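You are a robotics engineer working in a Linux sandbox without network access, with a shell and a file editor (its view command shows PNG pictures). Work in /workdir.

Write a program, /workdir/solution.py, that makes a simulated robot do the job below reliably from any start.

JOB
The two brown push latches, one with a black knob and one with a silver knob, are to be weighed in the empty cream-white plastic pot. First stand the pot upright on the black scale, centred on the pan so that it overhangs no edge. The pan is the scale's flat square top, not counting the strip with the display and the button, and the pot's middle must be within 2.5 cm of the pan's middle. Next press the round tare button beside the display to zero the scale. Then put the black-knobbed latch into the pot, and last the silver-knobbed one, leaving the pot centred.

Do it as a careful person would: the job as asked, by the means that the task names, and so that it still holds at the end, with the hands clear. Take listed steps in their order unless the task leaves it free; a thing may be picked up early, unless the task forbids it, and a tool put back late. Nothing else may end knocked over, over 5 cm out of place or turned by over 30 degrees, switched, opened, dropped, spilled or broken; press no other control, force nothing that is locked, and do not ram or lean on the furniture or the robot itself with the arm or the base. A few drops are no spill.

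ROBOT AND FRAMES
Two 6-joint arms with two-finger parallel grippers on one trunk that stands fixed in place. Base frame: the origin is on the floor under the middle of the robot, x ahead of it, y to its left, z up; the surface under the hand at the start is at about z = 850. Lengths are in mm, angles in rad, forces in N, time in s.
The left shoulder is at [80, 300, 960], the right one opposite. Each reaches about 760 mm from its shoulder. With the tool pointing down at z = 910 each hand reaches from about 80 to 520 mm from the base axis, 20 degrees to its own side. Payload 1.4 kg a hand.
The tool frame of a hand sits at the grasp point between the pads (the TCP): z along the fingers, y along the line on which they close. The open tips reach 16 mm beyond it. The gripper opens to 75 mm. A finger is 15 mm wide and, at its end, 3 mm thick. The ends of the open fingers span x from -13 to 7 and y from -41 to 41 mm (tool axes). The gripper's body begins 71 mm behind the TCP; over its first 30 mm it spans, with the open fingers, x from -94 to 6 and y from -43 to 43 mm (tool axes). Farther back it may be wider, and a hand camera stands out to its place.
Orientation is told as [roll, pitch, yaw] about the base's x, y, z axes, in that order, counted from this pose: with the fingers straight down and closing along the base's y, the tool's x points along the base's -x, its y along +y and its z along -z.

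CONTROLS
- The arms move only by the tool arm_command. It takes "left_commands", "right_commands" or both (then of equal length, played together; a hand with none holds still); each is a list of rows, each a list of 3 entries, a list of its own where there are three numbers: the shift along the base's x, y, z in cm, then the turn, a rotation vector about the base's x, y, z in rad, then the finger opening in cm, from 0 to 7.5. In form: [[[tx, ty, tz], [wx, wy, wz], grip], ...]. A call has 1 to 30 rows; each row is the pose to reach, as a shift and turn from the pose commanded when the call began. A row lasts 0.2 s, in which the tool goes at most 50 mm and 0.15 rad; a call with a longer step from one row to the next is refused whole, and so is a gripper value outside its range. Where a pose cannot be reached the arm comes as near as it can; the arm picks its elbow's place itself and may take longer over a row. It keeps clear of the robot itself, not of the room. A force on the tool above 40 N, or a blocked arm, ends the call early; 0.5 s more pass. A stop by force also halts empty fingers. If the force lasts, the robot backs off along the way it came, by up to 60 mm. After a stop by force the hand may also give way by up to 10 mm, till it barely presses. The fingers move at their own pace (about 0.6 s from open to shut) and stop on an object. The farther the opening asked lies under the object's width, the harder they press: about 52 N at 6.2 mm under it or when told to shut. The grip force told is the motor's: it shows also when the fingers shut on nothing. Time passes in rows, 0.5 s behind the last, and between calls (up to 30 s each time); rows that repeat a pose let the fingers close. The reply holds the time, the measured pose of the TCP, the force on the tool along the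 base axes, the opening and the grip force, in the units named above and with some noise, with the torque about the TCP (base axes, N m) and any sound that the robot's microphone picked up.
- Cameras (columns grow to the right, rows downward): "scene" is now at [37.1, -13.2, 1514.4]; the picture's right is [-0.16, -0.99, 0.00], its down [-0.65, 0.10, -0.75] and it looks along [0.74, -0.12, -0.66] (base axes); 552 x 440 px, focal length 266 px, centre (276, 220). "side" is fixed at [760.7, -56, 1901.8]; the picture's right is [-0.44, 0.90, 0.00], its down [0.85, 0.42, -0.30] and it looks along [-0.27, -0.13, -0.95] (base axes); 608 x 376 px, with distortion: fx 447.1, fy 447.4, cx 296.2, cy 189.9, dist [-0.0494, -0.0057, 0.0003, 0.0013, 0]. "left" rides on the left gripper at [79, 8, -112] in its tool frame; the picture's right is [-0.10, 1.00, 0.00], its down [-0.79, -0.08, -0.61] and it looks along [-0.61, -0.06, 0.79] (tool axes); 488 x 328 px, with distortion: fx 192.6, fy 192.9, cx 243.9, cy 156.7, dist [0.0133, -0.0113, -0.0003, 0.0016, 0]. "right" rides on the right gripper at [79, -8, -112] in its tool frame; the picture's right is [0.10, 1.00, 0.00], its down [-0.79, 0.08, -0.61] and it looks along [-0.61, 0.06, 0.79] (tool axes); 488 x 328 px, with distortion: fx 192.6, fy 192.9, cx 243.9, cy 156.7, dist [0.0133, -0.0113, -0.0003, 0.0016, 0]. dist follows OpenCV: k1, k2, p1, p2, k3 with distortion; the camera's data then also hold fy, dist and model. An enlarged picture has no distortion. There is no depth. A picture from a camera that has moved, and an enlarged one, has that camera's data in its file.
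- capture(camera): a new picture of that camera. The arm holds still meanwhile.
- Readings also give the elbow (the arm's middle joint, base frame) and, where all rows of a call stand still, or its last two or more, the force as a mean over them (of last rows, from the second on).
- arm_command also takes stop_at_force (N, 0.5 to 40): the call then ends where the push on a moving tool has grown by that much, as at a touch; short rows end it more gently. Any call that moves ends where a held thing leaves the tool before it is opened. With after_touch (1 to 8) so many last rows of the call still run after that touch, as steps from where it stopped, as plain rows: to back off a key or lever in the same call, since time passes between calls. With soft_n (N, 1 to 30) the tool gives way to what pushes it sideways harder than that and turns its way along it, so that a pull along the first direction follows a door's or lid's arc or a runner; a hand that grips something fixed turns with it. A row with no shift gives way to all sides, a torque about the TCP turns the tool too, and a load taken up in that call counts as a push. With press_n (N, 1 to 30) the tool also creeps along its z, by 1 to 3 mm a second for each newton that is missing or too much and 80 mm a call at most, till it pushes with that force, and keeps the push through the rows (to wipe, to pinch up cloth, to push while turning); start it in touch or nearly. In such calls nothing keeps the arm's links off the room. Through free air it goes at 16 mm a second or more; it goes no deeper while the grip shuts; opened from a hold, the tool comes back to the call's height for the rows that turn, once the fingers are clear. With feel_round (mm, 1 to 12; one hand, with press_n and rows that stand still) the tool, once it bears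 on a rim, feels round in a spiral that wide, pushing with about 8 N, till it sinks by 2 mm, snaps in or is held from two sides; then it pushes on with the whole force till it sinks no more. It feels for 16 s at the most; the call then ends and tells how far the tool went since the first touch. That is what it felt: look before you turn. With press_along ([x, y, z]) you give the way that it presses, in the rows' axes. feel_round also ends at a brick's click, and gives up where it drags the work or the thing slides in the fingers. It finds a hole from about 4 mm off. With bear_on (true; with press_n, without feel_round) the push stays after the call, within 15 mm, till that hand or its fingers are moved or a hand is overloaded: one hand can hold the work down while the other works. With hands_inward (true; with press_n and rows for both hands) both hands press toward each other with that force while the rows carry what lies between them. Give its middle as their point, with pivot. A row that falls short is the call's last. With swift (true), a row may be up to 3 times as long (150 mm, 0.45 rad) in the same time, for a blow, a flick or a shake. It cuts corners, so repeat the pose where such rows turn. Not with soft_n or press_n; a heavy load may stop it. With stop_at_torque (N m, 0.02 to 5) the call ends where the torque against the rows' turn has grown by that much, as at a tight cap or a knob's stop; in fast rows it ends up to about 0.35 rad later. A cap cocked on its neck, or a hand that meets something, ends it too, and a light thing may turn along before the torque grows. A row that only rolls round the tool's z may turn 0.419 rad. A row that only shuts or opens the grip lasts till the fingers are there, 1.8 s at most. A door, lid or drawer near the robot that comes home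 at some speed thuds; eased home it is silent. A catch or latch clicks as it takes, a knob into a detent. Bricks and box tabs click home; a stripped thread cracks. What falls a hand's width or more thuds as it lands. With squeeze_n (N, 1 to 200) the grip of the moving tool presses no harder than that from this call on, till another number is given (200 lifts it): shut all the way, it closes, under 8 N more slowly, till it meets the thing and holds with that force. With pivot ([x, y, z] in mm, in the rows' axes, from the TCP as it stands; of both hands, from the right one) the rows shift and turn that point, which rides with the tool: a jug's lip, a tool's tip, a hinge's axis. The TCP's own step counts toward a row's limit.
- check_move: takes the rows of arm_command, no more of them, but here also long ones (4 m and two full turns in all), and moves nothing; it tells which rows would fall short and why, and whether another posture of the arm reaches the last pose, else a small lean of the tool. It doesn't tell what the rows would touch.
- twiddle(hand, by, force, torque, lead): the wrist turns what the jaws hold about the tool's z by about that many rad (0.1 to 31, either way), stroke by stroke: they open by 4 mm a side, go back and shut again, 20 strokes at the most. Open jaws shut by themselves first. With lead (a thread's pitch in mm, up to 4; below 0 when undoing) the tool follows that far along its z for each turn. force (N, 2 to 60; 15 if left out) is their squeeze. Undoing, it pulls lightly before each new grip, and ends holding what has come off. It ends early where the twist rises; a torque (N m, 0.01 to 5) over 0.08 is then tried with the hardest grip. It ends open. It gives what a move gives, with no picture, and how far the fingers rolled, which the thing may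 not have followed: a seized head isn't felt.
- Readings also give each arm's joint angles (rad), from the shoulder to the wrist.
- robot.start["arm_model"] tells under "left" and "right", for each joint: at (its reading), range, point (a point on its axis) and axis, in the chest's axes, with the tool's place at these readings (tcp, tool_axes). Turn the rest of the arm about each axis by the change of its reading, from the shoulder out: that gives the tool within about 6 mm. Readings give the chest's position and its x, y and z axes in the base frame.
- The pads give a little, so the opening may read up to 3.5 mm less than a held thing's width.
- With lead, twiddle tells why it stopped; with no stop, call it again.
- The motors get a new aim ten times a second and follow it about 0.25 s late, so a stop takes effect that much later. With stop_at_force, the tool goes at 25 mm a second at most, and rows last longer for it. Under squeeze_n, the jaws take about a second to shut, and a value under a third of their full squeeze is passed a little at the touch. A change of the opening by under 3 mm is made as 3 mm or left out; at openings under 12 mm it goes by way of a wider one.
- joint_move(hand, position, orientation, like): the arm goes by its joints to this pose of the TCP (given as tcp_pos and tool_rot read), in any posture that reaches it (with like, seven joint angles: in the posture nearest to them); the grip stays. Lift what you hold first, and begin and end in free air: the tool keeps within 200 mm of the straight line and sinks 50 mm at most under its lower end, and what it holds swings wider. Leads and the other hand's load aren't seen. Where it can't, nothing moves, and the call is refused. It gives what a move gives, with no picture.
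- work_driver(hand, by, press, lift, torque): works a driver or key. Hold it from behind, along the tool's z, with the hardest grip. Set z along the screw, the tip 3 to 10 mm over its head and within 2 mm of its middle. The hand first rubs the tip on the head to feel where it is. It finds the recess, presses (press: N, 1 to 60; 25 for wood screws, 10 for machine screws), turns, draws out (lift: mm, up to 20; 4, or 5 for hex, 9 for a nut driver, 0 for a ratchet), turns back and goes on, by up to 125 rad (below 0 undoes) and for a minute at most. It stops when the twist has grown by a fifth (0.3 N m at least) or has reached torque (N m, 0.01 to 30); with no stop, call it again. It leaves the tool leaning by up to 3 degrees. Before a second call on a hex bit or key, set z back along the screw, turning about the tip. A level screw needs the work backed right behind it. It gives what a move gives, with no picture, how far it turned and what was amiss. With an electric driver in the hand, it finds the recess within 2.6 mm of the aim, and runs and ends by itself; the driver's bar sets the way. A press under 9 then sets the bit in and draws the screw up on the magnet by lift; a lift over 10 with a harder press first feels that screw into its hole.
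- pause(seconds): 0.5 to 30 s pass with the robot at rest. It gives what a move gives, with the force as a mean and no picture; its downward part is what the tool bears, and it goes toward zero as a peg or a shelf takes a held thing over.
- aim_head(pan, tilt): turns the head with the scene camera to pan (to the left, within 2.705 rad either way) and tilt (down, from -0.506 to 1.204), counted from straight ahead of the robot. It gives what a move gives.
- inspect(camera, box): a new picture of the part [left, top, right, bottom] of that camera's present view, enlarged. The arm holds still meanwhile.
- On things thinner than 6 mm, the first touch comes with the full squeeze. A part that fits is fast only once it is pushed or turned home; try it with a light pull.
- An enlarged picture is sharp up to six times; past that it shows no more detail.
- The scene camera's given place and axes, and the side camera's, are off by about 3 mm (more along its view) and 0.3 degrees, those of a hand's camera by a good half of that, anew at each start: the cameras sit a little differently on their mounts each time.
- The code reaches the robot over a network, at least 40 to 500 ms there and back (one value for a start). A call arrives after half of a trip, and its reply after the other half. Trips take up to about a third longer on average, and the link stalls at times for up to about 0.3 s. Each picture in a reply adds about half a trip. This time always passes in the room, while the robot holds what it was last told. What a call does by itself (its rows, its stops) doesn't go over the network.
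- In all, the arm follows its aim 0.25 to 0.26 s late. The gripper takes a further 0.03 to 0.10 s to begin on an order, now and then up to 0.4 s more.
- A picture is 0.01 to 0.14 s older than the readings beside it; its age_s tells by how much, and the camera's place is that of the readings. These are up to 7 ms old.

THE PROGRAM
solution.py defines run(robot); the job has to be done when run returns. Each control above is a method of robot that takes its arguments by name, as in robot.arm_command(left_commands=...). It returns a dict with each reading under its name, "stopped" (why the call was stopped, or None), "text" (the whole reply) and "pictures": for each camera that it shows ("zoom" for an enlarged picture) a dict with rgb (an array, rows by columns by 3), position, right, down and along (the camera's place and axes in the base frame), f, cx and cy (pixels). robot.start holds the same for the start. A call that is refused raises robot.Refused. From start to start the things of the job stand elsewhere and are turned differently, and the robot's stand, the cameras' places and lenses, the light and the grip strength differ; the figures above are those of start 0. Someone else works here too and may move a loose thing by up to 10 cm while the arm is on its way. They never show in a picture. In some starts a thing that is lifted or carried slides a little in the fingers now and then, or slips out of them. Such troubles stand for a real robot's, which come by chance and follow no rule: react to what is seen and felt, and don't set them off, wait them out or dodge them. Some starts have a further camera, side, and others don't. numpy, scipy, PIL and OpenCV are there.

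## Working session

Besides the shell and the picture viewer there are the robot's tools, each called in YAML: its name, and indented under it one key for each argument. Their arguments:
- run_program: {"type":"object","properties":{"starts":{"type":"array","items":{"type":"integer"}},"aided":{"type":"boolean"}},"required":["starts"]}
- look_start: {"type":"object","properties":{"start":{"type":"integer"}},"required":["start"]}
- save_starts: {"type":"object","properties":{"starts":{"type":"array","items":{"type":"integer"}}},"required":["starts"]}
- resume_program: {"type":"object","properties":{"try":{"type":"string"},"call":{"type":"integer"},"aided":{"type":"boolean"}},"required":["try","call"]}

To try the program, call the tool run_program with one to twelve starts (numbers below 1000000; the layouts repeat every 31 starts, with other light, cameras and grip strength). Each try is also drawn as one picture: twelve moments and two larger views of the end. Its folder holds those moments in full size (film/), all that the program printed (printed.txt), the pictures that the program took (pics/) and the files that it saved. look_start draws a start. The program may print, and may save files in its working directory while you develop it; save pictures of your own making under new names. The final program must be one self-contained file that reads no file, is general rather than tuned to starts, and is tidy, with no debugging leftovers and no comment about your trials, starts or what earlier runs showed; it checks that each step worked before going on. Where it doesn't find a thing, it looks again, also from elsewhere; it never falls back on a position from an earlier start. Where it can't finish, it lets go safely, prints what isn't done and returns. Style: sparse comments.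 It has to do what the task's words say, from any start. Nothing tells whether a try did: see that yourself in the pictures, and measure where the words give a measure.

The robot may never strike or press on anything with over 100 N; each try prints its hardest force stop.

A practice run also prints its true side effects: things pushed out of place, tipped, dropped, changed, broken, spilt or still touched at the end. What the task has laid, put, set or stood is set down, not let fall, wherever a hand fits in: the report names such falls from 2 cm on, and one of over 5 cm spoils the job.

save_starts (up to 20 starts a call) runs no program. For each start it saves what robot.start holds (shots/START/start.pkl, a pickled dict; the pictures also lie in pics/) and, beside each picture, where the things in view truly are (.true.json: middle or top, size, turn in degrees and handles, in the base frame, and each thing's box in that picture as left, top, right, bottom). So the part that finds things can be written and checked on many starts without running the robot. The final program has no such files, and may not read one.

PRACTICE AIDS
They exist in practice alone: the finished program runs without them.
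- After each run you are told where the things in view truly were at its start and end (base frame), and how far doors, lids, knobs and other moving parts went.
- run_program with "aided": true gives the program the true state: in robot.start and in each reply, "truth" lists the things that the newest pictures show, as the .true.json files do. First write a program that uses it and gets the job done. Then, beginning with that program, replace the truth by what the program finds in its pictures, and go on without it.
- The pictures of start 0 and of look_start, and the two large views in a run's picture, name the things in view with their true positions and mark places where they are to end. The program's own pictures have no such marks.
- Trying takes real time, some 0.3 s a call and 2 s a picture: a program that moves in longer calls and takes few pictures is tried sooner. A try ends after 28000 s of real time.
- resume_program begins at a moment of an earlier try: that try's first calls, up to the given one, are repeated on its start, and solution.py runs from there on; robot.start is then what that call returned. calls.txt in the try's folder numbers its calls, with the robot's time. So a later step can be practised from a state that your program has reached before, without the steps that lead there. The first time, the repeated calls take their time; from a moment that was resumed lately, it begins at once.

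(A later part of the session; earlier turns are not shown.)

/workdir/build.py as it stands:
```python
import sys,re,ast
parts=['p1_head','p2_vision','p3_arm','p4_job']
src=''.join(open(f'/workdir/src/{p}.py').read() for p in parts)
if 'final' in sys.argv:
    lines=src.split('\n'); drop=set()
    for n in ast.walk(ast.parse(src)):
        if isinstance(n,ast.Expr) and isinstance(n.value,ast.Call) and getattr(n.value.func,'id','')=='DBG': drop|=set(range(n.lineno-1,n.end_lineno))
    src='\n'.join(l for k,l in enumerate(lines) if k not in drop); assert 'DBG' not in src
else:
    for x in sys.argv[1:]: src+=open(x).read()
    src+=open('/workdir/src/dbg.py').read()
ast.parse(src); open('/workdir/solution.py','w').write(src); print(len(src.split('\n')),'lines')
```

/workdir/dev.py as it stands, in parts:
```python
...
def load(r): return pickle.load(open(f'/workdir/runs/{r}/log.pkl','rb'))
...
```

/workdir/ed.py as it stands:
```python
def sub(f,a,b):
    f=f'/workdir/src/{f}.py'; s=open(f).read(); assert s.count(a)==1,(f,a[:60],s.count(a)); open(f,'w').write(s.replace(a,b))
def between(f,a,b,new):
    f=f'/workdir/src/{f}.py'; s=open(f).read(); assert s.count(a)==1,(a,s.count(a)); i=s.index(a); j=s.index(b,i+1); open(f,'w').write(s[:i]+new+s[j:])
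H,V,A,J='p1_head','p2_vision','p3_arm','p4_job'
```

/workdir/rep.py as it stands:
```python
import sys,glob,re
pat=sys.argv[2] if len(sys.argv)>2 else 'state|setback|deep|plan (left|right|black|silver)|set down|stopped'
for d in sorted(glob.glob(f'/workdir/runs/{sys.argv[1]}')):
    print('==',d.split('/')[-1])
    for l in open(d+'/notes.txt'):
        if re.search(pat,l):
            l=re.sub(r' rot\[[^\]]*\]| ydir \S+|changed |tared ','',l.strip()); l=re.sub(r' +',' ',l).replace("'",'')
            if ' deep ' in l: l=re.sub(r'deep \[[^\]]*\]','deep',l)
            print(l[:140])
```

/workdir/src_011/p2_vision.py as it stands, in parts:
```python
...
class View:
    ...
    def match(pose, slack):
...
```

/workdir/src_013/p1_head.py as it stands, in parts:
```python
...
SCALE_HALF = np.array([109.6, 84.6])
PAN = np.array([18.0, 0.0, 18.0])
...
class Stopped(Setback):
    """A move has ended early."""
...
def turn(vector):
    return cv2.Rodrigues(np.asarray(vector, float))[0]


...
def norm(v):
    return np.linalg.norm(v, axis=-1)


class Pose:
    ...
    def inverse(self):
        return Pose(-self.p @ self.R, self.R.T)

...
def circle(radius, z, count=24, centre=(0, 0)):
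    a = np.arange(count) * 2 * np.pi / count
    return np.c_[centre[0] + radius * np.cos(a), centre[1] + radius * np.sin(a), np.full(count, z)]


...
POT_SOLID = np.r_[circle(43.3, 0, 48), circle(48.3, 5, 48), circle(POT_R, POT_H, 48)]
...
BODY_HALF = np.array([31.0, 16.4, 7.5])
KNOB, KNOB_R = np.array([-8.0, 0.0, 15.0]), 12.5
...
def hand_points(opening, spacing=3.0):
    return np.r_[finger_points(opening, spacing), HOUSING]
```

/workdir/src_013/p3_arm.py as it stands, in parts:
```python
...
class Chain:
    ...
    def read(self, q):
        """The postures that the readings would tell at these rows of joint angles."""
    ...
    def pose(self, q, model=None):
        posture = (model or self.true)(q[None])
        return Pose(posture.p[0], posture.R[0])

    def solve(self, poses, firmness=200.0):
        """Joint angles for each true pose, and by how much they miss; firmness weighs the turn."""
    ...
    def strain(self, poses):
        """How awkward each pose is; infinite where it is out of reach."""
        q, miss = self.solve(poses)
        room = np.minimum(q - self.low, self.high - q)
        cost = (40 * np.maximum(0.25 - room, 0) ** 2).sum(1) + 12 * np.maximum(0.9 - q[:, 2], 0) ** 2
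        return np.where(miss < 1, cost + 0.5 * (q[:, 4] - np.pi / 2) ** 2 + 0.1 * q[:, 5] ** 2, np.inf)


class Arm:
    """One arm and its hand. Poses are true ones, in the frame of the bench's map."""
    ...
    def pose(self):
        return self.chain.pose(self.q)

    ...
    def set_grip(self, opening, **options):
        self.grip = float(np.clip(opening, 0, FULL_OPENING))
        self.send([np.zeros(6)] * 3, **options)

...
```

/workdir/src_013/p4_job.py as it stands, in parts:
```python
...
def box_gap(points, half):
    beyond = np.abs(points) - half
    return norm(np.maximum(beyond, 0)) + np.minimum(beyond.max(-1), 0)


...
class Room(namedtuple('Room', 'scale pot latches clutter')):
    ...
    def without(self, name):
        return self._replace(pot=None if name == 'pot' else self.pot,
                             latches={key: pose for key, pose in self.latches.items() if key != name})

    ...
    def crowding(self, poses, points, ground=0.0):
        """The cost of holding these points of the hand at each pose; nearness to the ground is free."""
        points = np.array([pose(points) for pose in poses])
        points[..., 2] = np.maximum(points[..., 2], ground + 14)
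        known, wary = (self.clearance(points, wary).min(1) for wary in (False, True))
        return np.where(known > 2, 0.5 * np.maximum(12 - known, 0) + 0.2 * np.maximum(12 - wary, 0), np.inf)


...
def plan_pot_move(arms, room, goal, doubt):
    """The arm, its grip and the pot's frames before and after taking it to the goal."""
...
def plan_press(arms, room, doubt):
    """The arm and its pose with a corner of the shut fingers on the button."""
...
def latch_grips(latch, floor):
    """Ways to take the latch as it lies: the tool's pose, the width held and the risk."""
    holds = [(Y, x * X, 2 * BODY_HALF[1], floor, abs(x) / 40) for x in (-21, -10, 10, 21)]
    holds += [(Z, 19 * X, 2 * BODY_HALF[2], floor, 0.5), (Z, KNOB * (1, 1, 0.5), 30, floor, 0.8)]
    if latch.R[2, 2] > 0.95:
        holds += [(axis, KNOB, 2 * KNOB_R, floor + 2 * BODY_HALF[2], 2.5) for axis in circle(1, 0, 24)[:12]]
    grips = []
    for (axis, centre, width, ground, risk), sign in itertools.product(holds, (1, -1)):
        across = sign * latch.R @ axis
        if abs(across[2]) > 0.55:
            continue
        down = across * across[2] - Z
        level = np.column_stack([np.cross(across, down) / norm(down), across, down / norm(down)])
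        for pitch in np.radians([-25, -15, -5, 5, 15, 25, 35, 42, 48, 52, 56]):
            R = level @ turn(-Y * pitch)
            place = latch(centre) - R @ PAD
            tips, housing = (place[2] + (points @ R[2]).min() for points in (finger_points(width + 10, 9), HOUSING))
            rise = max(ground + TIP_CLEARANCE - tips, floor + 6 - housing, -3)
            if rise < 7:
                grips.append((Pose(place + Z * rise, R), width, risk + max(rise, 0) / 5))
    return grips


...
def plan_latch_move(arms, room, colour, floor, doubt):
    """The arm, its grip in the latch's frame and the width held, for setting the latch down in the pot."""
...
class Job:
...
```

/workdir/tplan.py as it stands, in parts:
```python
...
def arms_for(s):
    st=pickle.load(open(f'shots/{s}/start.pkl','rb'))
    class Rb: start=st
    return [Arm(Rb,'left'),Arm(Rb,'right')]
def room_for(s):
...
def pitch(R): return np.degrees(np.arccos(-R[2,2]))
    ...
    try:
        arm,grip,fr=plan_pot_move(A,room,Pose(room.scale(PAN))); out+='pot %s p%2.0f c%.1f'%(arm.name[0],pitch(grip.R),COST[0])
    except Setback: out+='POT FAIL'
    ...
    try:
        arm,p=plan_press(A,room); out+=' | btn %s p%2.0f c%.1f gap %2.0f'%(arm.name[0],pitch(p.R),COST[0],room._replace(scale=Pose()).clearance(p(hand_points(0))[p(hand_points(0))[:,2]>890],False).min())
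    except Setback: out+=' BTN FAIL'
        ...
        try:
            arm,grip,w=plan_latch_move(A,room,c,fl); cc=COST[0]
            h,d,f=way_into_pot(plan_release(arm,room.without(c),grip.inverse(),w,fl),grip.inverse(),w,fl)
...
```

run_program:
  starts: [72,73,74,76,77,78,79,80,81,82,83,96]

```text
start 72: the program ran to its end; ended at 284 s after 161 calls; force stops 0; side effects: none; picture: runs/013_start72/film.png
truly, at the start (base frame, mm): plastic pot middle [572.0, 206.0, 900.0], turned 64.0 degrees; parts scale pan top [538.0, -16.0, 868.0], turned -90.0 degrees; parts scale tare button middle [434.0, -71.0, 869.0], slid to -0.0 (shut 0.0, open 2.0); push latch middle [368.0, -118.0, 865.0], turned -113.0 degrees; push latch middle [589.0, -263.0, 865.0], turned -39.0 degrees; parts scale middle [520.0, -16.0, 859.0], turned -90.0 degrees; charging socket middle [690.0, -166.0, 875.0], turned 0.0 degrees; van curtain middle [530.0, 699.0, 851.0], its own corners [[367.0, 909.0, 851.0], [367.0, 505.0, 851.0], [685.0, 497.0, 851.0], [684.0, 899.0, 851.0]], 100% lying open
truly, at the end (base frame, mm): plastic pot middle [542.0, -17.0, 918.0], turned 40.0 degrees; parts scale pan top [538.0, -16.0, 868.0], turned -90.0 degrees; parts scale tare button middle [434.0, -71.0, 869.0], slid to -0.0 (shut 0.0, open 2.0); push latch middle [551.0, -13.0, 887.0], turned -143.0 degrees; push latch middle [531.0, -24.0, 909.0], turned 37.0 degrees; van curtain middle [530.0, 699.0, 851.0], its own corners [[367.0, 909.0, 851.0], [367.0, 505.0, 851.0], [685.0, 497.0, 851.0], [684.0, 899.0, 851.0]], 100% lying open
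truly, parts that move: parts scale tare button slides from 0 (shut) to 2 (open) mm: -0 at the start, -0 to 2 on the way, -0 at the end
Done: the pot is centred, the scale was zeroed and both latches are in.
calls 161 pics 74 cpu 38

start 73: the program ran to its end; ended at 317 s after 182 calls; force stops 0; side effects: none; picture: runs/013_start73/film.png
truly, at the start (base frame, mm): plastic pot middle [464.0, 104.0, 900.0], turned -49.0 degrees; parts scale pan top [546.0, -100.0, 868.0], turned -90.0 degrees; parts scale tare button middle [442.0, -155.0, 869.0], slid to -0.0 (shut 0.0, open 2.0); push latch middle [486.0, -266.0, 865.0], turned -143.0 degrees; push latch middle [674.0, -410.0, 865.0], turned -136.0 degrees; parts scale middle [528.0, -100.0, 859.0], turned -90.0 degrees; charging socket middle [698.0, -250.0, 875.0], turned 0.0 degrees; van curtain middle [630.0, 649.0, 851.0], its own corners [[467.0, 859.0, 851.0], [467.0, 455.0, 851.0], [785.0, 447.0, 851.0], [784.0, 849.0, 851.0]], 100% lying open
truly, at the end (base frame, mm): plastic pot middle [551.0, -99.0, 918.0], turned -68.0 degrees; parts scale pan top [546.0, -100.0, 868.0], turned -90.0 degrees; parts scale tare button middle [442.0, -155.0, 869.0], slid to -0.0 (shut 0.0, open 2.0); push latch middle [558.0, -95.0, 887.0], turned -160.0 degrees; push latch middle [559.0, -97.0, 917.0], turned -111.0 degrees
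truly, parts that move: parts scale tare button slides from 0 (shut) to 2 (open) mm: -0 at the start, -0 to 2 on the way, -0 at the end
Setback: the pot is not where it was expected
Done: the pot is centred, the scale was zeroed and both latches are in.
calls 182 pics 87 cpu 44

start 74: the program ran to its end; ended at 257 s after 177 calls; force stops 0; side effects: none; picture: runs/013_start74/film.png
truly, at the start (base frame, mm): plastic pot middle [609.0, 116.0, 900.0], turned 66.0 degrees; parts scale pan top [588.0, -139.0, 868.0], turned -90.0 degrees; parts scale tare button middle [484.0, -194.0, 869.0], slid to -0.0 (shut 0.0, open 2.0); push latch middle [510.0, -319.0, 865.0], turned -69.0 degrees; push latch middle [593.0, -391.0, 865.0], turned -135.0 degrees; parts scale middle [570.0, -139.0, 859.0], turned -90.0 degrees; charging socket middle [740.0, -289.0, 875.0], turned 0.0 degrees; van curtain middle [580.0, 699.0, 851.0], its own corners [[417.0, 909.0, 851.0], [417.0, 505.0, 851.0], [735.0, 497.0, 851.0], [734.0, 899.0, 851.0]], 100% lying open
truly, at the end (base frame, mm): plastic pot middle [588.0, -140.0, 918.0], turned 66.0 degrees; parts scale pan top [588.0, -139.0, 868.0], turned -90.0 degrees; parts scale tare button middle [484.0, -194.0, 869.0], slid to -0.0 (shut 0.0, open 2.0); push latch middle [587.0, -143.0, 887.0], turned -110.0 degrees; push latch middle [582.0, -146.0, 917.0], turned -134.0 degrees
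truly, parts that move: parts scale tare button slides from 0 (shut) to 2 (open) mm: -0 at the start, -0 to 2 on the way, -0 at the end
Setback: the latch is not where it was expected
Done: the pot is centred, the scale was zeroed and both latches are in.
calls 177 pics 84 cpu 52

start 76: the program ran to its end; ended at 236 s after 163 calls; force stops 0; side effects: none; picture: runs/013_start76/film.png
truly, at the start (base frame, mm): plastic pot middle [557.0, 230.0, 900.0], turned 52.0 degrees; parts scale pan top [638.0, -98.0, 868.0], turned -90.0 degrees; parts scale tare button middle [534.0, -153.0, 869.0], slid to -0.0 (shut 0.0, open 2.0); push latch middle [569.0, -348.0, 865.0], turned -23.0 degrees; push latch middle [659.0, -386.0, 865.0], turned 150.0 degrees; parts scale middle [620.0, -98.0, 859.0], turned -90.0 degrees; charging socket middle [790.0, -248.0, 875.0], turned 0.0 degrees
truly, at the end (base frame, mm): plastic pot middle [642.0, -96.0, 918.0], turned 22.0 degrees; parts scale pan top [638.0, -98.0, 868.0], turned -90.0 degrees; parts scale tare button middle [534.0, -153.0, 869.0], slid to -0.0 (shut 0.0, open 2.0); push latch middle [647.0, -96.0, 887.0], turned 25.0 degrees; push latch middle [666.0, -84.0, 919.0], turned 31.0 degrees
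truly, parts that move: parts scale tare button slides from 0 (shut) to 2 (open) mm: -0 at the start, -0 to 1.9 on the way, -0 at the end
Done: the pot is centred, the scale was zeroed and both latches are in.
calls 163 pics 74 cpu 31

start 77: the program ran to its end; ended at 239 s after 162 calls; force stops 0; side effects: none; picture: runs/013_start77/film.png
truly, at the start (base frame, mm): plastic pot middle [430.0, 111.0, 900.0], turned -175.0 degrees; parts scale pan top [471.0, -100.0, 868.0], turned -90.0 degrees; parts scale tare button middle [367.0, -155.0, 869.0], slid to -0.0 (shut 0.0, open 2.0); push latch middle [357.0, -256.0, 865.0], turned 178.0 degrees; push latch middle [411.0, -362.0, 865.0], turned -124.0 degrees; parts scale middle [453.0, -100.0, 859.0], turned -90.0 degrees; charging socket middle [623.0, -250.0, 875.0], turned 0.0 degrees; van curtain middle [530.0, 649.0, 851.0], its own corners [[367.0, 859.0, 851.0], [367.0, 455.0, 851.0], [685.0, 447.0, 851.0], [684.0, 849.0, 851.0]], 100% lying open
truly, at the end (base frame, mm): plastic pot middle [476.0, -97.0, 918.0], turned 164.0 degrees; parts scale pan top [471.0, -100.0, 868.0], turned -90.0 degrees; parts scale tare button middle [367.0, -155.0, 869.0], slid to -0.0 (shut 0.0, open 2.0); push latch middle [471.0, -103.0, 887.0], turned -151.0 degrees; push latch middle [473.0, -97.0, 917.0], turned -164.0 degrees; van curtain middle [530.0, 649.0, 851.0], its own corners [[367.0, 859.0, 851.0], [367.0, 455.0, 851.0], [685.0, 447.0, 851.0], [684.0, 849.0, 851.0]], 100% lying open
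truly, parts that move: parts scale tare button slides from 0 (shut) to 2 (open) mm: -0 at the start, -0 to 2 on the way, -0 at the end
Done: the pot is centred, the scale was zeroed and both latches are in.
calls 162 pics 74 cpu 37

start 78: the program ran to its end; ended at 286 s after 177 calls; force stops 0; side effects: none; picture: runs/013_start78/film.png
truly, at the start (base frame, mm): plastic pot middle [440.0, 200.0, 900.0], turned 22.0 degrees; parts scale pan top [538.0, -104.0, 868.0], turned -90.0 degrees; parts scale tare button middle [434.0, -159.0, 869.0], slid to -0.0 (shut 0.0, open 2.0); push latch middle [420.0, -272.0, 865.0], turned -52.0 degrees; push latch middle [615.0, -381.0, 865.0], turned 124.0 degrees; parts scale middle [520.0, -104.0, 859.0], turned -90.0 degrees; charging socket middle [690.0, -254.0, 875.0], turned 0.0 degrees
truly, at the end (base frame, mm): plastic pot middle [543.0, -106.0, 918.0], turned -4.0 degrees; parts scale pan top [538.0, -104.0, 868.0], turned -90.0 degrees; parts scale tare button middle [434.0, -159.0, 869.0], slid to -0.0 (shut 0.0, open 2.0); push latch middle [539.0, -108.0, 887.0], turned 21.0 degrees; push latch middle [553.0, -97.0, 912.0], turned 163.0 degrees; van curtain middle [530.0, 749.0, 851.0], its own corners [[367.0, 959.0, 851.0], [367.0, 555.0, 851.0], [685.0, 547.0, 851.0], [684.0, 949.0, 851.0]], 100% lying open
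truly, parts that move: parts scale tare button slides from 0 (shut) to 2 (open) mm: -0 at the start, -0 to 2 on the way, -0 at the end
Setback: the pot is not where it was expected
Done: the pot is centred, the scale was zeroed and both latches are in.
calls 177 pics 87 cpu 43

start 79: the program ran to its end; ended at 307 s after 175 calls; force stops 0; side effects: none; picture: runs/013_start79/film.png
truly, at the start (base frame, mm): plastic pot middle [457.0, 251.0, 900.0], turned 104.0 degrees; parts scale pan top [538.0, 11.0, 868.0], turned -90.0 degrees; parts scale tare button middle [434.0, -44.0, 869.0], slid to -0.0 (shut 0.0, open 2.0); push latch middle [411.0, -120.0, 865.0], turned -22.0 degrees; push latch middle [624.0, -270.0, 865.0], turned -136.0 degrees; parts scale middle [520.0, 11.0, 859.0], turned -90.0 degrees; charging socket middle [690.0, -139.0, 875.0], turned 0.0 degrees
truly, at the end (base frame, mm): plastic pot middle [545.0, 9.0, 918.0], turned 76.0 degrees; parts scale pan top [538.0, 11.0, 868.0], turned -90.0 degrees; parts scale tare button middle [434.0, -44.0, 869.0], slid to -0.0 (shut 0.0, open 2.0); push latch middle [536.0, 5.0, 887.0], turned 25.0 degrees; push latch middle [558.0, 13.0, 909.0], turned -120.0 degrees; van curtain middle [530.0, 699.0, 851.0], its own corners [[367.0, 909.0, 851.0], [367.0, 505.0, 851.0], [685.0, 497.0, 851.0], [684.0, 899.0, 851.0]], 100% lying open
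truly, parts that move: parts scale tare button slides from 0 (shut) to 2 (open) mm: -0 at the start, -0 to 2 on the way, -0 at the end
Setback: the pot is not where it was expected
Done: the pot is centred, the scale was zeroed and both latches are in.
calls 175 pics 85 cpu 45

start 80: the program ran to its end; ended at 246 s after 182 calls; force stops 0; side effects: none; picture: runs/013_start80/film.png
truly, at the start (base frame, mm): plastic pot middle [534.0, 235.0, 900.0], turned -152.0 degrees; parts scale pan top [633.0, 50.0, 868.0], turned -90.0 degrees; parts scale tare button middle [529.0, -5.0, 869.0], slid to -0.0 (shut 0.0, open 2.0); push latch middle [451.0, -133.0, 865.0], turned 13.0 degrees; push latch middle [662.0, -243.0, 865.0], turned 23.0 degrees; parts scale middle [615.0, 50.0, 859.0], turned -90.0 degrees; lining carpet piece middle [652.0, -632.0, 851.0], its own corners [[530.0, -507.0, 854.0], [525.0, -745.0, 851.0], [766.0, -752.0, 852.0], [771.0, -513.0, 851.0]], 100% lying open; charging socket middle [785.0, -100.0, 875.0], turned 0.0 degrees
truly, at the end (base frame, mm): plastic pot middle [641.0, 52.0, 918.0], turned -179.0 degrees; parts scale pan top [633.0, 50.0, 868.0], turned -90.0 degrees; parts scale tare button middle [529.0, -5.0, 869.0], slid to -0.0 (shut 0.0, open 2.0); push latch middle [624.0, 47.0, 889.0], turned 90.0 degrees; push latch middle [666.0, 55.0, 903.0], turned 171.0 degrees
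truly, parts that move: parts scale tare button slides from 0 (shut) to 2 (open) mm: -0 at the start, -0 to 2 on the way, -0 at the end
Setback: the pot is not where it was expected
Done: the pot is centred, the scale was zeroed and both latches are in.
calls 182 pics 85 cpu 40

start 81: the program ran to its end; ended at 288 s after 176 calls; force stops 0; side effects: none; picture: runs/013_start81/film.png
truly, at the start (base frame, mm): plastic pot middle [555.0, 127.0, 900.0], turned 58.0 degrees; parts scale pan top [588.0, -166.0, 868.0], turned -90.0 degrees; parts scale tare button middle [484.0, -221.0, 869.0], slid to -0.0 (shut 0.0, open 2.0); push latch middle [416.0, -255.0, 865.0], turned -123.0 degrees; push latch middle [587.0, -395.0, 865.0], turned 20.0 degrees; parts scale middle [570.0, -166.0, 859.0], turned -90.0 degrees; charging socket middle [740.0, -316.0, 875.0], turned 0.0 degrees
truly, at the end (base frame, mm): plastic pot middle [586.0, -165.0, 918.0], turned 11.0 degrees; parts scale pan top [588.0, -166.0, 868.0], turned -90.0 degrees; parts scale tare button middle [484.0, -221.0, 869.0], slid to -0.0 (shut 0.0, open 2.0); push latch middle [599.0, -162.0, 906.0], turned 15.0 degrees; push latch middle [566.0, -171.0, 906.0], turned 14.0 degrees
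truly, parts that move: parts scale tare button slides from 0 (shut) to 2 (open) mm: -0 at the start, -0 to 2 on the way, -0 at the end
Setback: the pot is not where it was expected
Done: the pot is centred, the scale was zeroed and both latches are in.
calls 176 pics 84 cpu 39

start 82: the program ran to its end; ended at 224 s after 217 calls; force stops 0; side effects: none; picture: runs/013_start82/film.png
truly, at the start (base frame, mm): plastic pot middle [472.0, 284.0, 900.0], turned -87.0 degrees; parts scale pan top [588.0, 8.0, 868.0], turned -90.0 degrees; parts scale tare button middle [484.0, -47.0, 869.0], slid to -0.0 (shut 0.0, open 2.0); push latch middle [418.0, -175.0, 865.0], turned -51.0 degrees; push latch middle [736.0, -229.0, 865.0], turned 151.0 degrees; parts scale middle [570.0, 8.0, 859.0], turned -90.0 degrees; charging socket middle [740.0, -142.0, 875.0], turned 0.0 degrees; van curtain middle [580.0, 599.0, 851.0], its own corners [[417.0, 809.0, 851.0], [417.0, 405.0, 851.0], [735.0, 397.0, 851.0], [734.0, 799.0, 851.0]], 100% lying open
truly, at the end (base frame, mm): plastic pot middle [585.0, 1.0, 918.0], turned -106.0 degrees; parts scale pan top [588.0, 8.0, 868.0], turned -90.0 degrees; parts scale tare button middle [484.0, -47.0, 869.0], slid to -0.0 (shut 0.0, open 2.0); push latch middle [585.0, -9.0, 888.0], turned -3.0 degrees; push latch middle [736.0, -229.0, 865.0], turned 151.0 degrees; van curtain middle [580.0, 599.0, 851.0], its own corners [[417.0, 809.0, 851.0], [417.0, 405.0, 851.0], [735.0, 397.0, 851.0], [734.0, 799.0, 851.0]], 100% lying open
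truly, parts that move: parts scale tare button slides from 0 (shut) to 2 (open) mm: -0 at the start, -0 to 2 on the way, -0 at the end
Setback: no hand reaches both the silver-knobbed latch and the pot
Setback: no hand reaches both the silver-knobbed latch and the pot
Setback: no hand reaches both the silver-knobbed latch and the pot
Setback: no hand reaches both the silver-knobbed latch and the pot
Setback: no hand reaches both the silver-knobbed latch and the pot
Setback: no hand reaches both the silver-knobbed latch and the pot
Setback: no hand reaches both the silver-knobbed latch and the pot
Setback: no hand reaches both the silver-knobbed latch and the pot
Setback: no hand reaches both the silver-knobbed latch and the pot
Setback: no hand reaches both the silver-knobbed latch and the pot
Setback: no hand reaches both the silver-knobbed latch and the pot
Not done: putting in the silver-knobbed latch
calls 217 pics 139 cpu 52

start 83: the program ran to its end; ended at 293 s after 161 calls; force stops 0; side effects: none; picture: runs/013_start83/film.png
truly, at the start (base frame, mm): plastic pot middle [539.0, 88.0, 900.0], turned -172.0 degrees; parts scale pan top [588.0, -139.0, 868.0], turned -90.0 degrees; parts scale tare button middle [484.0, -194.0, 869.0], slid to -0.0 (shut 0.0, open 2.0); push latch middle [557.0, -303.0, 865.0], turned -173.0 degrees; push latch middle [576.0, -378.0, 865.0], turned 120.0 degrees; parts scale middle [570.0, -139.0, 859.0], turned -90.0 degrees; charging socket middle [740.0, -289.0, 875.0], turned 0.0 degrees
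truly, at the end (base frame, mm): plastic pot middle [587.0, -139.0, 918.0], turned 174.0 degrees; parts scale pan top [588.0, -139.0, 868.0], turned -90.0 degrees; parts scale tare button middle [484.0, -194.0, 869.0], slid to -0.0 (shut 0.0, open 2.0); push latch middle [593.0, -141.0, 887.0], turned -131.0 degrees; push latch middle [588.0, -138.0, 917.0], turned 167.0 degrees
truly, parts that move: parts scale tare button slides from 0 (shut) to 2 (open) mm: -0 at the start, -0 to 2 on the way, -0 at the end
Done: the pot is centred, the scale was zeroed and both latches are in.
calls 161 pics 73 cpu 36

start 96: the program ran to its end; ended at 237 s after 162 calls; force stops 0; side effects: none; picture: runs/013_start96/film.png
truly, at the start (base frame, mm): plastic pot middle [591.0, 49.0, 900.0], turned 87.0 degrees; parts scale pan top [588.0, -136.0, 868.0], turned -90.0 degrees; parts scale tare button middle [484.0, -191.0, 869.0], slid to -0.0 (shut 0.0, open 2.0); push latch middle [549.0, -296.0, 865.0], turned -124.0 degrees; push latch middle [603.0, -396.0, 865.0], turned -45.0 degrees; parts scale middle [570.0, -136.0, 859.0], turned -90.0 degrees; charging socket middle [740.0, -286.0, 875.0], turned 0.0 degrees; van curtain middle [580.0, 699.0, 851.0], its own corners [[417.0, 909.0, 851.0], [417.0, 505.0, 851.0], [735.0, 497.0, 851.0], [734.0, 899.0, 851.0]], 100% lying open
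truly, at the end (base frame, mm): plastic pot middle [592.0, -132.0, 918.0], turned 68.0 degrees; parts scale pan top [588.0, -136.0, 868.0], turned -90.0 degrees; parts scale tare button middle [484.0, -191.0, 869.0], slid to -0.0 (shut 0.0, open 2.0); push latch middle [570.0, -132.0, 898.0], turned -174.0 degrees; push latch middle [610.0, -133.0, 905.0], turned 25.0 degrees
truly, parts that move: parts scale tare button slides from 0 (shut) to 2 (open) mm: -0 at the start, -0 to 2 on the way, -0 at the end
Done: the pot is centred, the scale was zeroed and both latches are in.
calls 162 pics 73 cpu 35
```

```bash
cd /workdir && python rep.py '013_start[78][38901]' 'setback|state inf' | cut -c1-100; python rep.py '013_start82' 'latch|state' | sed -n '8,16p'; cat > t2.py <<'E'
from tplan import *
st,L=load('013_start82')
class Rb: start=st
A=[Arm(Rb,'left'),Arm(Rb,'right')]; room=room_for(20); room=room._replace(pot=Pose(room.scale(PAN))).without('black')
latch=room.latches['silver']; print(latch.p)
G=latch_grips(latch,850.); poses=[g[0] for g in G]; q,miss=A[1].chain.solve(poses); cr=room.without('silver').crowding(poses,hand_points(54,6),850.)
for k in np.argsort(miss)[:14]: print(poses[k].p,'w%.0f'%G[k][1],'pitch %.0f head %.0f'%(pitch(poses[k].R),np.degrees(np.arctan2(*poses[k].R[1::-1,2]))),'miss %.1f'%miss[k],q[k].round(2).tolist(),cr[k])
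print(A[1].chain.low,A[1].chain.high)
E
python t2.py
```

```text
== 013_start73
19 state inf [-80.9 205.8] None False [black, silver]
27 setback the pot is not where it was expected
38 state inf [-79.7 150.2] False False [black, silver]
== 013_start78
19 state inf [-97. 307.] None False [black, silver]
29 setback the pot is not where it was expected
41 state inf [-44.9 339.4] False False [black, silver]
== 013_start79
19 state inf [-82.1 240.6] None False [black, silver]
25 setback the pot is not where it was expected
37 state inf [-15.1 268.5] False False [black, silver]
== 013_start80
19 state inf [-100.9 184.6] None False [black, silver]
25 setback the pot is not where it was expected
37 state inf [-79.4 237.1] False False [black, silver]
== 013_start81
19 state inf [-31.6 292.8] None False [black, silver]
25 setback the pot is not where it was expected
38 state inf [-131.5 284.4] False False [black, silver]
== 013_start83
19 state inf [-48. 226.7] None False [black, silver]
84 latch [ 735.7 -231.5 857.5] 0.71 0.94
85 latch [ 416.5 -176.5 857.5] 0.77 -0.16
85 state 3.32 [ 1.7 -2.8] True True [black, silver]
85 latch plan black right [ 402.2 -158.6 869.5] pitch 25 head -51 32.80
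90 watch latch [ 417.4 -177. 857.4] 0.97 [ 0.82 -0.44 -0.06 0. 0. 0.01]
92 watch latch [ 417.4 -177. 857.7] 0.84 [ 0.02 -0.07 0.27 0. 0. -0. ]
96 watch latch [ 417. -176.8 856.6] 0.71 [-0.4 0.22 -1.07 0. -0. 0.01]
100 held latch [ 417.9 -176. 883.1] 0.85 [-0.16 -0.88 -0.98 0.02 -0.02 0.02]
105 held latch [ 591.1 6.9 1027.8] 0.88 [-0.17 0.05 0.82 -0.02 0.1 -0.01]
[ 736.  -229.   857.3]
[ 734.7 -233.   882.9] w25 pitch 52 head 1 miss 0.0 [0.11, 1.18, 0.61, 0.45, 1.65, 0.06] 0.0
[ 735.  -235.2  882.9] w25 pitch 52 head 16 miss 0.0 [0.06, 1.21, 0.56, 0.48, 1.4, -0.13] 0.0
[ 734.9 -230.9  882.9] w25 pitch 52 head -14 miss 3.4 [0.16, 1.24, 0.5, 0.53, 1.89, 0.26] 0.0
[ 735.  -233.   883.4] w25 pitch 48 head 1 miss 7.5 [0.11, 1.22, 0.5, 0.55, 1.64, 0.06] 0.0
[ 735.9 -237.2  882.9] w25 pitch 52 head 31 miss 7.8 [0.02, 1.24, 0.5, 0.54, 1.17, -0.33] 0.0
[ 735.3 -235.1  883.4] w25 pitch 48 head 16 miss 8.8 [0.07, 1.22, 0.5, 0.56, 1.42, -0.14] 0.0
[ 710.6 -214.9  868.4] w33 pitch 48 head -29 miss 10.1 [0.22, 1.24, 0.5, 0.67, 2.08, 0.52] 0.9020508766174317
[ 735.2 -230.9  883.4] w25 pitch 48 head -14 miss 13.2 [0.16, 1.23, 0.5, 0.57, 1.86, 0.26] 0.0
[ 720.2 -220.3  868.4] w33 pitch 48 head -29 miss 15.1 [0.21, 1.25, 0.5, 0.63, 2.07, 0.51] 1.316826629638672
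[ 735.7 -228.8  882.9] w25 pitch 52 head -29 miss 17.0 [0.2, 1.24, 0.5, 0.55, 2.1, 0.46] 1.613188695907593
[ 736.1 -237.   883.4] w25 pitch 48 head 31 miss 17.2 [0.03, 1.23, 0.5, 0.58, 1.2, -0.34] 0.0
[ 711.1 -215.2  869.1] w33 pitch 42 head -29 miss 22.8 [0.21, 1.23, 0.5, 0.72, 2.01, 0.54] 0.9694324493408204
[ 735.5 -233.   884.1] w25 pitch 42 head 1 miss 23.4 [0.11, 1.21, 0.5, 0.61, 1.63, 0.06] 0.0
[ 737.2 -238.9  882.9] w25 pitch 52 head 46 miss 23.9 [-0.02, 1.25, 0.5, 0.57, 0.97, -0.54] 0.0
[-2.6 -1.5  0.  -1.5  0.  -2.1] [3.  2.1 3.1 1.5 3.1 2.1]
```

```bash
cd /workdir; cat > t2.py <<'E'
from tplan import *
import re
out=[]
for s in range(31):
    room=room_for(s)
    for c,l in room.latches.items():
        d=l.p[:2]-(80,-300); rel=np.degrees(np.arctan2(l.R[1,0],l.R[0,0])-np.arctan2(d[1],d[0]))
        out.append((norm(d),s,c[0],(rel+180)%360-180))
print(' '.join('%d(%d%s %d)'%o for o in sorted(out)[::-1][:12]))
for d in sorted(glob.glob('runs/01[0-3]_*')):
    last={}; N=open(d+'/notes.txt').read().split('\n'); why=''
    for l in N:
        if 'setback' in l: why=l
        m=re.match(r'\d+ (latch|pot) \[([^\]]*)\] rot\[([^\]]*)\] ([\d.]+) ?(\S*)',l)
        if not m or float(m.group(4))<.56: continue
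        p=np.array(m.group(2).split(),float); key=m.group(1)+('' if m.group(1)=='pot' else 's' if float(m.group(5))>.42 else 'b')
        if key in last and norm(p-last[key])>25 and 'expected' in why and abs(p[2]-last[key][2])<12:
            sh=(80,300) if key=='pot' else (80,-300)
            print(d[5:],key,last[key][:2].round(),(p-last[key])[:2].round(),'%.0f > %.0f'%(norm(last[key][:2]-sh),norm(p[:2]-sh)))
        last[key]=p
        
E
python t2.py
```

```text
673(7s -3) 659(20s 144) 647(26s -112) 631(2s 143) 627(23s 0) 623(0s 175) 608(28s -123) 604(11s -125) 594(24s -156) 586(29s 13) 585(14s 158) 584(18s 17)
010_start20 latchb [ 420. -174.] [-11. -60.] 363 > 336
011_start44 pot [526. 263.] [-73.  -8.] 448 > 376
011_start45 latchb [ 570. -349.] [36. 77.] 493 > 527
011_start49 pot [636.  49.] [-66.  -3.] 610 > 552
011_start49 pot [570.  46.] [68.  4.] 552 > 612
012_start63 latchb [ 439. -139.] [-11. -77.] 393 > 358
012_start65 latchs [ 607. -401.] [-26. -49.] 537 > 523
012_start67 pot [443. 168.] [ 6. 83.] 386 > 372
012_start68 latchs [ 646. -358.] [ 13. -88.] 569 > 597
013_start73 pot [463. 106.] [  1. -56.] 430 > 458
013_start74 latchb [ 506. -321.] [75. 21.] 426 > 501
013_start78 pot [435. 198.] [52. 32.] 369 > 413
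013_start79 pot [457. 251.] [67. 28.] 380 > 444
013_start80 pot [537. 242.] [22. 52.] 461 > 479
013_start81 pot [555. 130.] [-100.   -8.] 504 > 415
```

```bash
cd /workdir && python - <<'E'
from ed import *
sub(J,"""        holds += [(axis, KNOB, 2 * KNOB_R, floor + 2 * BODY_HALF[2], 2.5) for axis in circle(1, 0, 24)[:12]]
""","""        holds += [(axis, KNOB, 2 * KNOB_R, floor + 2 * BODY_HALF[2], 2.5) for axis in circle(1, 0, 24)[:12]]
        # A skew grip turns the latch as it shuts, but reaches farther.
        holds += [(turn(Z * skew) @ Y, x * X, 2 * BODY_HALF[1], floor, 2 + 5 * abs(skew))
                  for x in (-21, 21) for skew in (-0.4, -0.2, 0.2, 0.4)]
""")
sub(J,"if rise < 7:","if rise < 8:")
sub(J,"[-25, -15, -5, 5, 15, 25, 35, 42, 48, 52, 56]","[-25, -15, -5, 5, 15, 25, 35, 42, 47, 50, 53, 56]")
E
cat > t2.py <<'E'
from tplan import *
A=arms_for(20); arm=A[1]
for rel in range(0,181,15):
    out=[]
    for dist in range(630,720,4):
        latch=Pose([80+dist,-300,857.5],turn(Z*np.radians(rel))); G=latch_grips(latch,850.)
        c=arm.chain.strain([g[0] for g in G])+[g[2] for g in G]
        if c.min()==np.inf: break
        k=c.argmin(); out.append((dist,G[k][1],pitch(G[k][0].R),c.min()))
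    print(rel,'max %d w%.0f p%.0f c%.1f'%out[-1],'| %d w%.0f p%.0f c%.1f'%out[5])
E
python t2.py
```

```text
0 max 694 w25 p56 c5.9 | 650 w33 p50 c1.5
15 max 694 w25 p56 c5.9 | 650 w33 p50 c1.6
30 max 694 w25 p56 c5.9 | 650 w33 p50 c2.4
45 max 690 w25 p56 c5.5 | 650 w25 p53 c3.8
60 max 690 w25 p56 c5.9 | 650 w25 p53 c3.8
75 max 686 w25 p56 c5.4 | 650 w25 p53 c3.8
90 max 686 w25 p56 c5.9 | 650 w25 p53 c3.8
105 max 682 w25 p56 c5.4 | 650 w25 p53 c3.8
120 max 682 w25 p56 c5.9 | 650 w25 p53 c3.8
135 max 678 w25 p56 c5.4 | 650 w25 p53 c3.8
150 max 682 w33 p50 c6.9 | 650 w33 p50 c2.4
165 max 686 w33 p50 c6.1 | 650 w33 p50 c1.6
180 max 686 w33 p50 c3.3 | 650 w33 p50 c1.5
```

```bash
cd /workdir && python - <<'E'
from ed import *
sub(A,"return np.where(miss < 1, cost + 0.5 * (q[:, 4] - np.pi / 2) ** 2 + 0.1 * q[:, 5] ** 2, np.inf)","return np.where(miss < 5, cost + 4 * miss + 0.5 * (q[:, 4] - np.pi / 2) ** 2 + 0.1 * q[:, 5] ** 2, np.inf)")
s=open('tplan.py').read()
s=s.replace("arm,grip,fr=plan_pot_move(A,room,Pose(room.scale(PAN)))","arm,grip,fr,_=plan_pot_move(A,room,Pose(room.scale(PAN)),0)").replace("plan_press(A,room)","plan_press(A,room,0)").replace("plan_latch_move(A,room,c,fl)","plan_latch_move(A,room,c,fl,0)").replace("857.3","857.5")
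open('tplan.py','w').write(s)
E
cat > hook_drop.py <<'E'

_follow = Arm.follow
HOOK = {'done': False, 'job': None}
_init = Job.__init__
def _jinit(self, robot):
    _init(self, robot); HOOK['job'] = self
    HOOK['gap'] = np.random.default_rng(int(abs(robot.start['left_tcp_pos'][0] * 10 + robot.start['right_tcp_pos'][1] * 1000))).uniform(-25, 50)
Job.__init__ = _jinit
def _hf(self, q, pace, **options):
    if HOOK['done'] or len(self.load) != len(POT_SOLID): return _follow(self, q, pace, **options)
    scale = HOOK['job'].room.scale
    for k, row in enumerate(q):
        mid = self.chain.pose(row)(self.load).mean(0)
        gap = box_gap(scale.inverse()(mid)[:2], SCALE_HALF)
        if gap < HOOK['gap']:
            _follow(self, q[:k + 1], pace, **options); HOOK['done'] = True
            print('HOOK: drop at gap %.0f' % gap)
            self.set_grip(16); self.set_grip(0)
            raise Stopped('hook drop')
    return _follow(self, q, pace, **options)
Arm.follow = _hf
E
python tplan.py 2 7 20 23 26 30; python build.py hook_drop.py
```

```text
 2 pot r p55 c0.8 | btn r p30 c0.0 gap 20 | b r w33 p 5 c 6.0 rel p40 fall 31 low 25 | s r w25 p50 c 4.2 rel p40 fall  3 low 33 t4
 7 pot r p35 c0.1 | btn r p30 c0.0 gap 20 | b r w33 p15 c 5.1 rel p40 fall 24 low 13 | s r w25 p56 c 4.9 rel p35 fall  5 low 33 t4
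20 pot l p45 c0.4 | btn r p30 c0.0 gap 24 | b r w33 p25 c 5.8 rel p50 fall 26 low 13 | s r w25 p56 c 6.0 rel p50 fall 12 low 43 t4
23 pot l p55 c1.4 | btn r p30 c0.0 gap 23 | b r w25 p56 c11.5 rel p40 fall 35 low 31 | s r w25 p56 c 5.3 rel p40 fall  8 low 37 t4
26 pot l p55 c1.1 | btn r p30 c0.0 gap 23 | b r w33 p 5 c 6.5 rel p45 fall 32 low 25 | s r w25 p53 c 4.8 rel p40 fall  3 low 33 t3
30 pot l p75 c2.2 | btn r p35 c0.0 gap 34 | b r w33 p 5 c10.1 rel p65 fall 40 low 27 | s r w33 p42 c 6.5 rel p65 fall 28 low 56 t4
1474 lines
```

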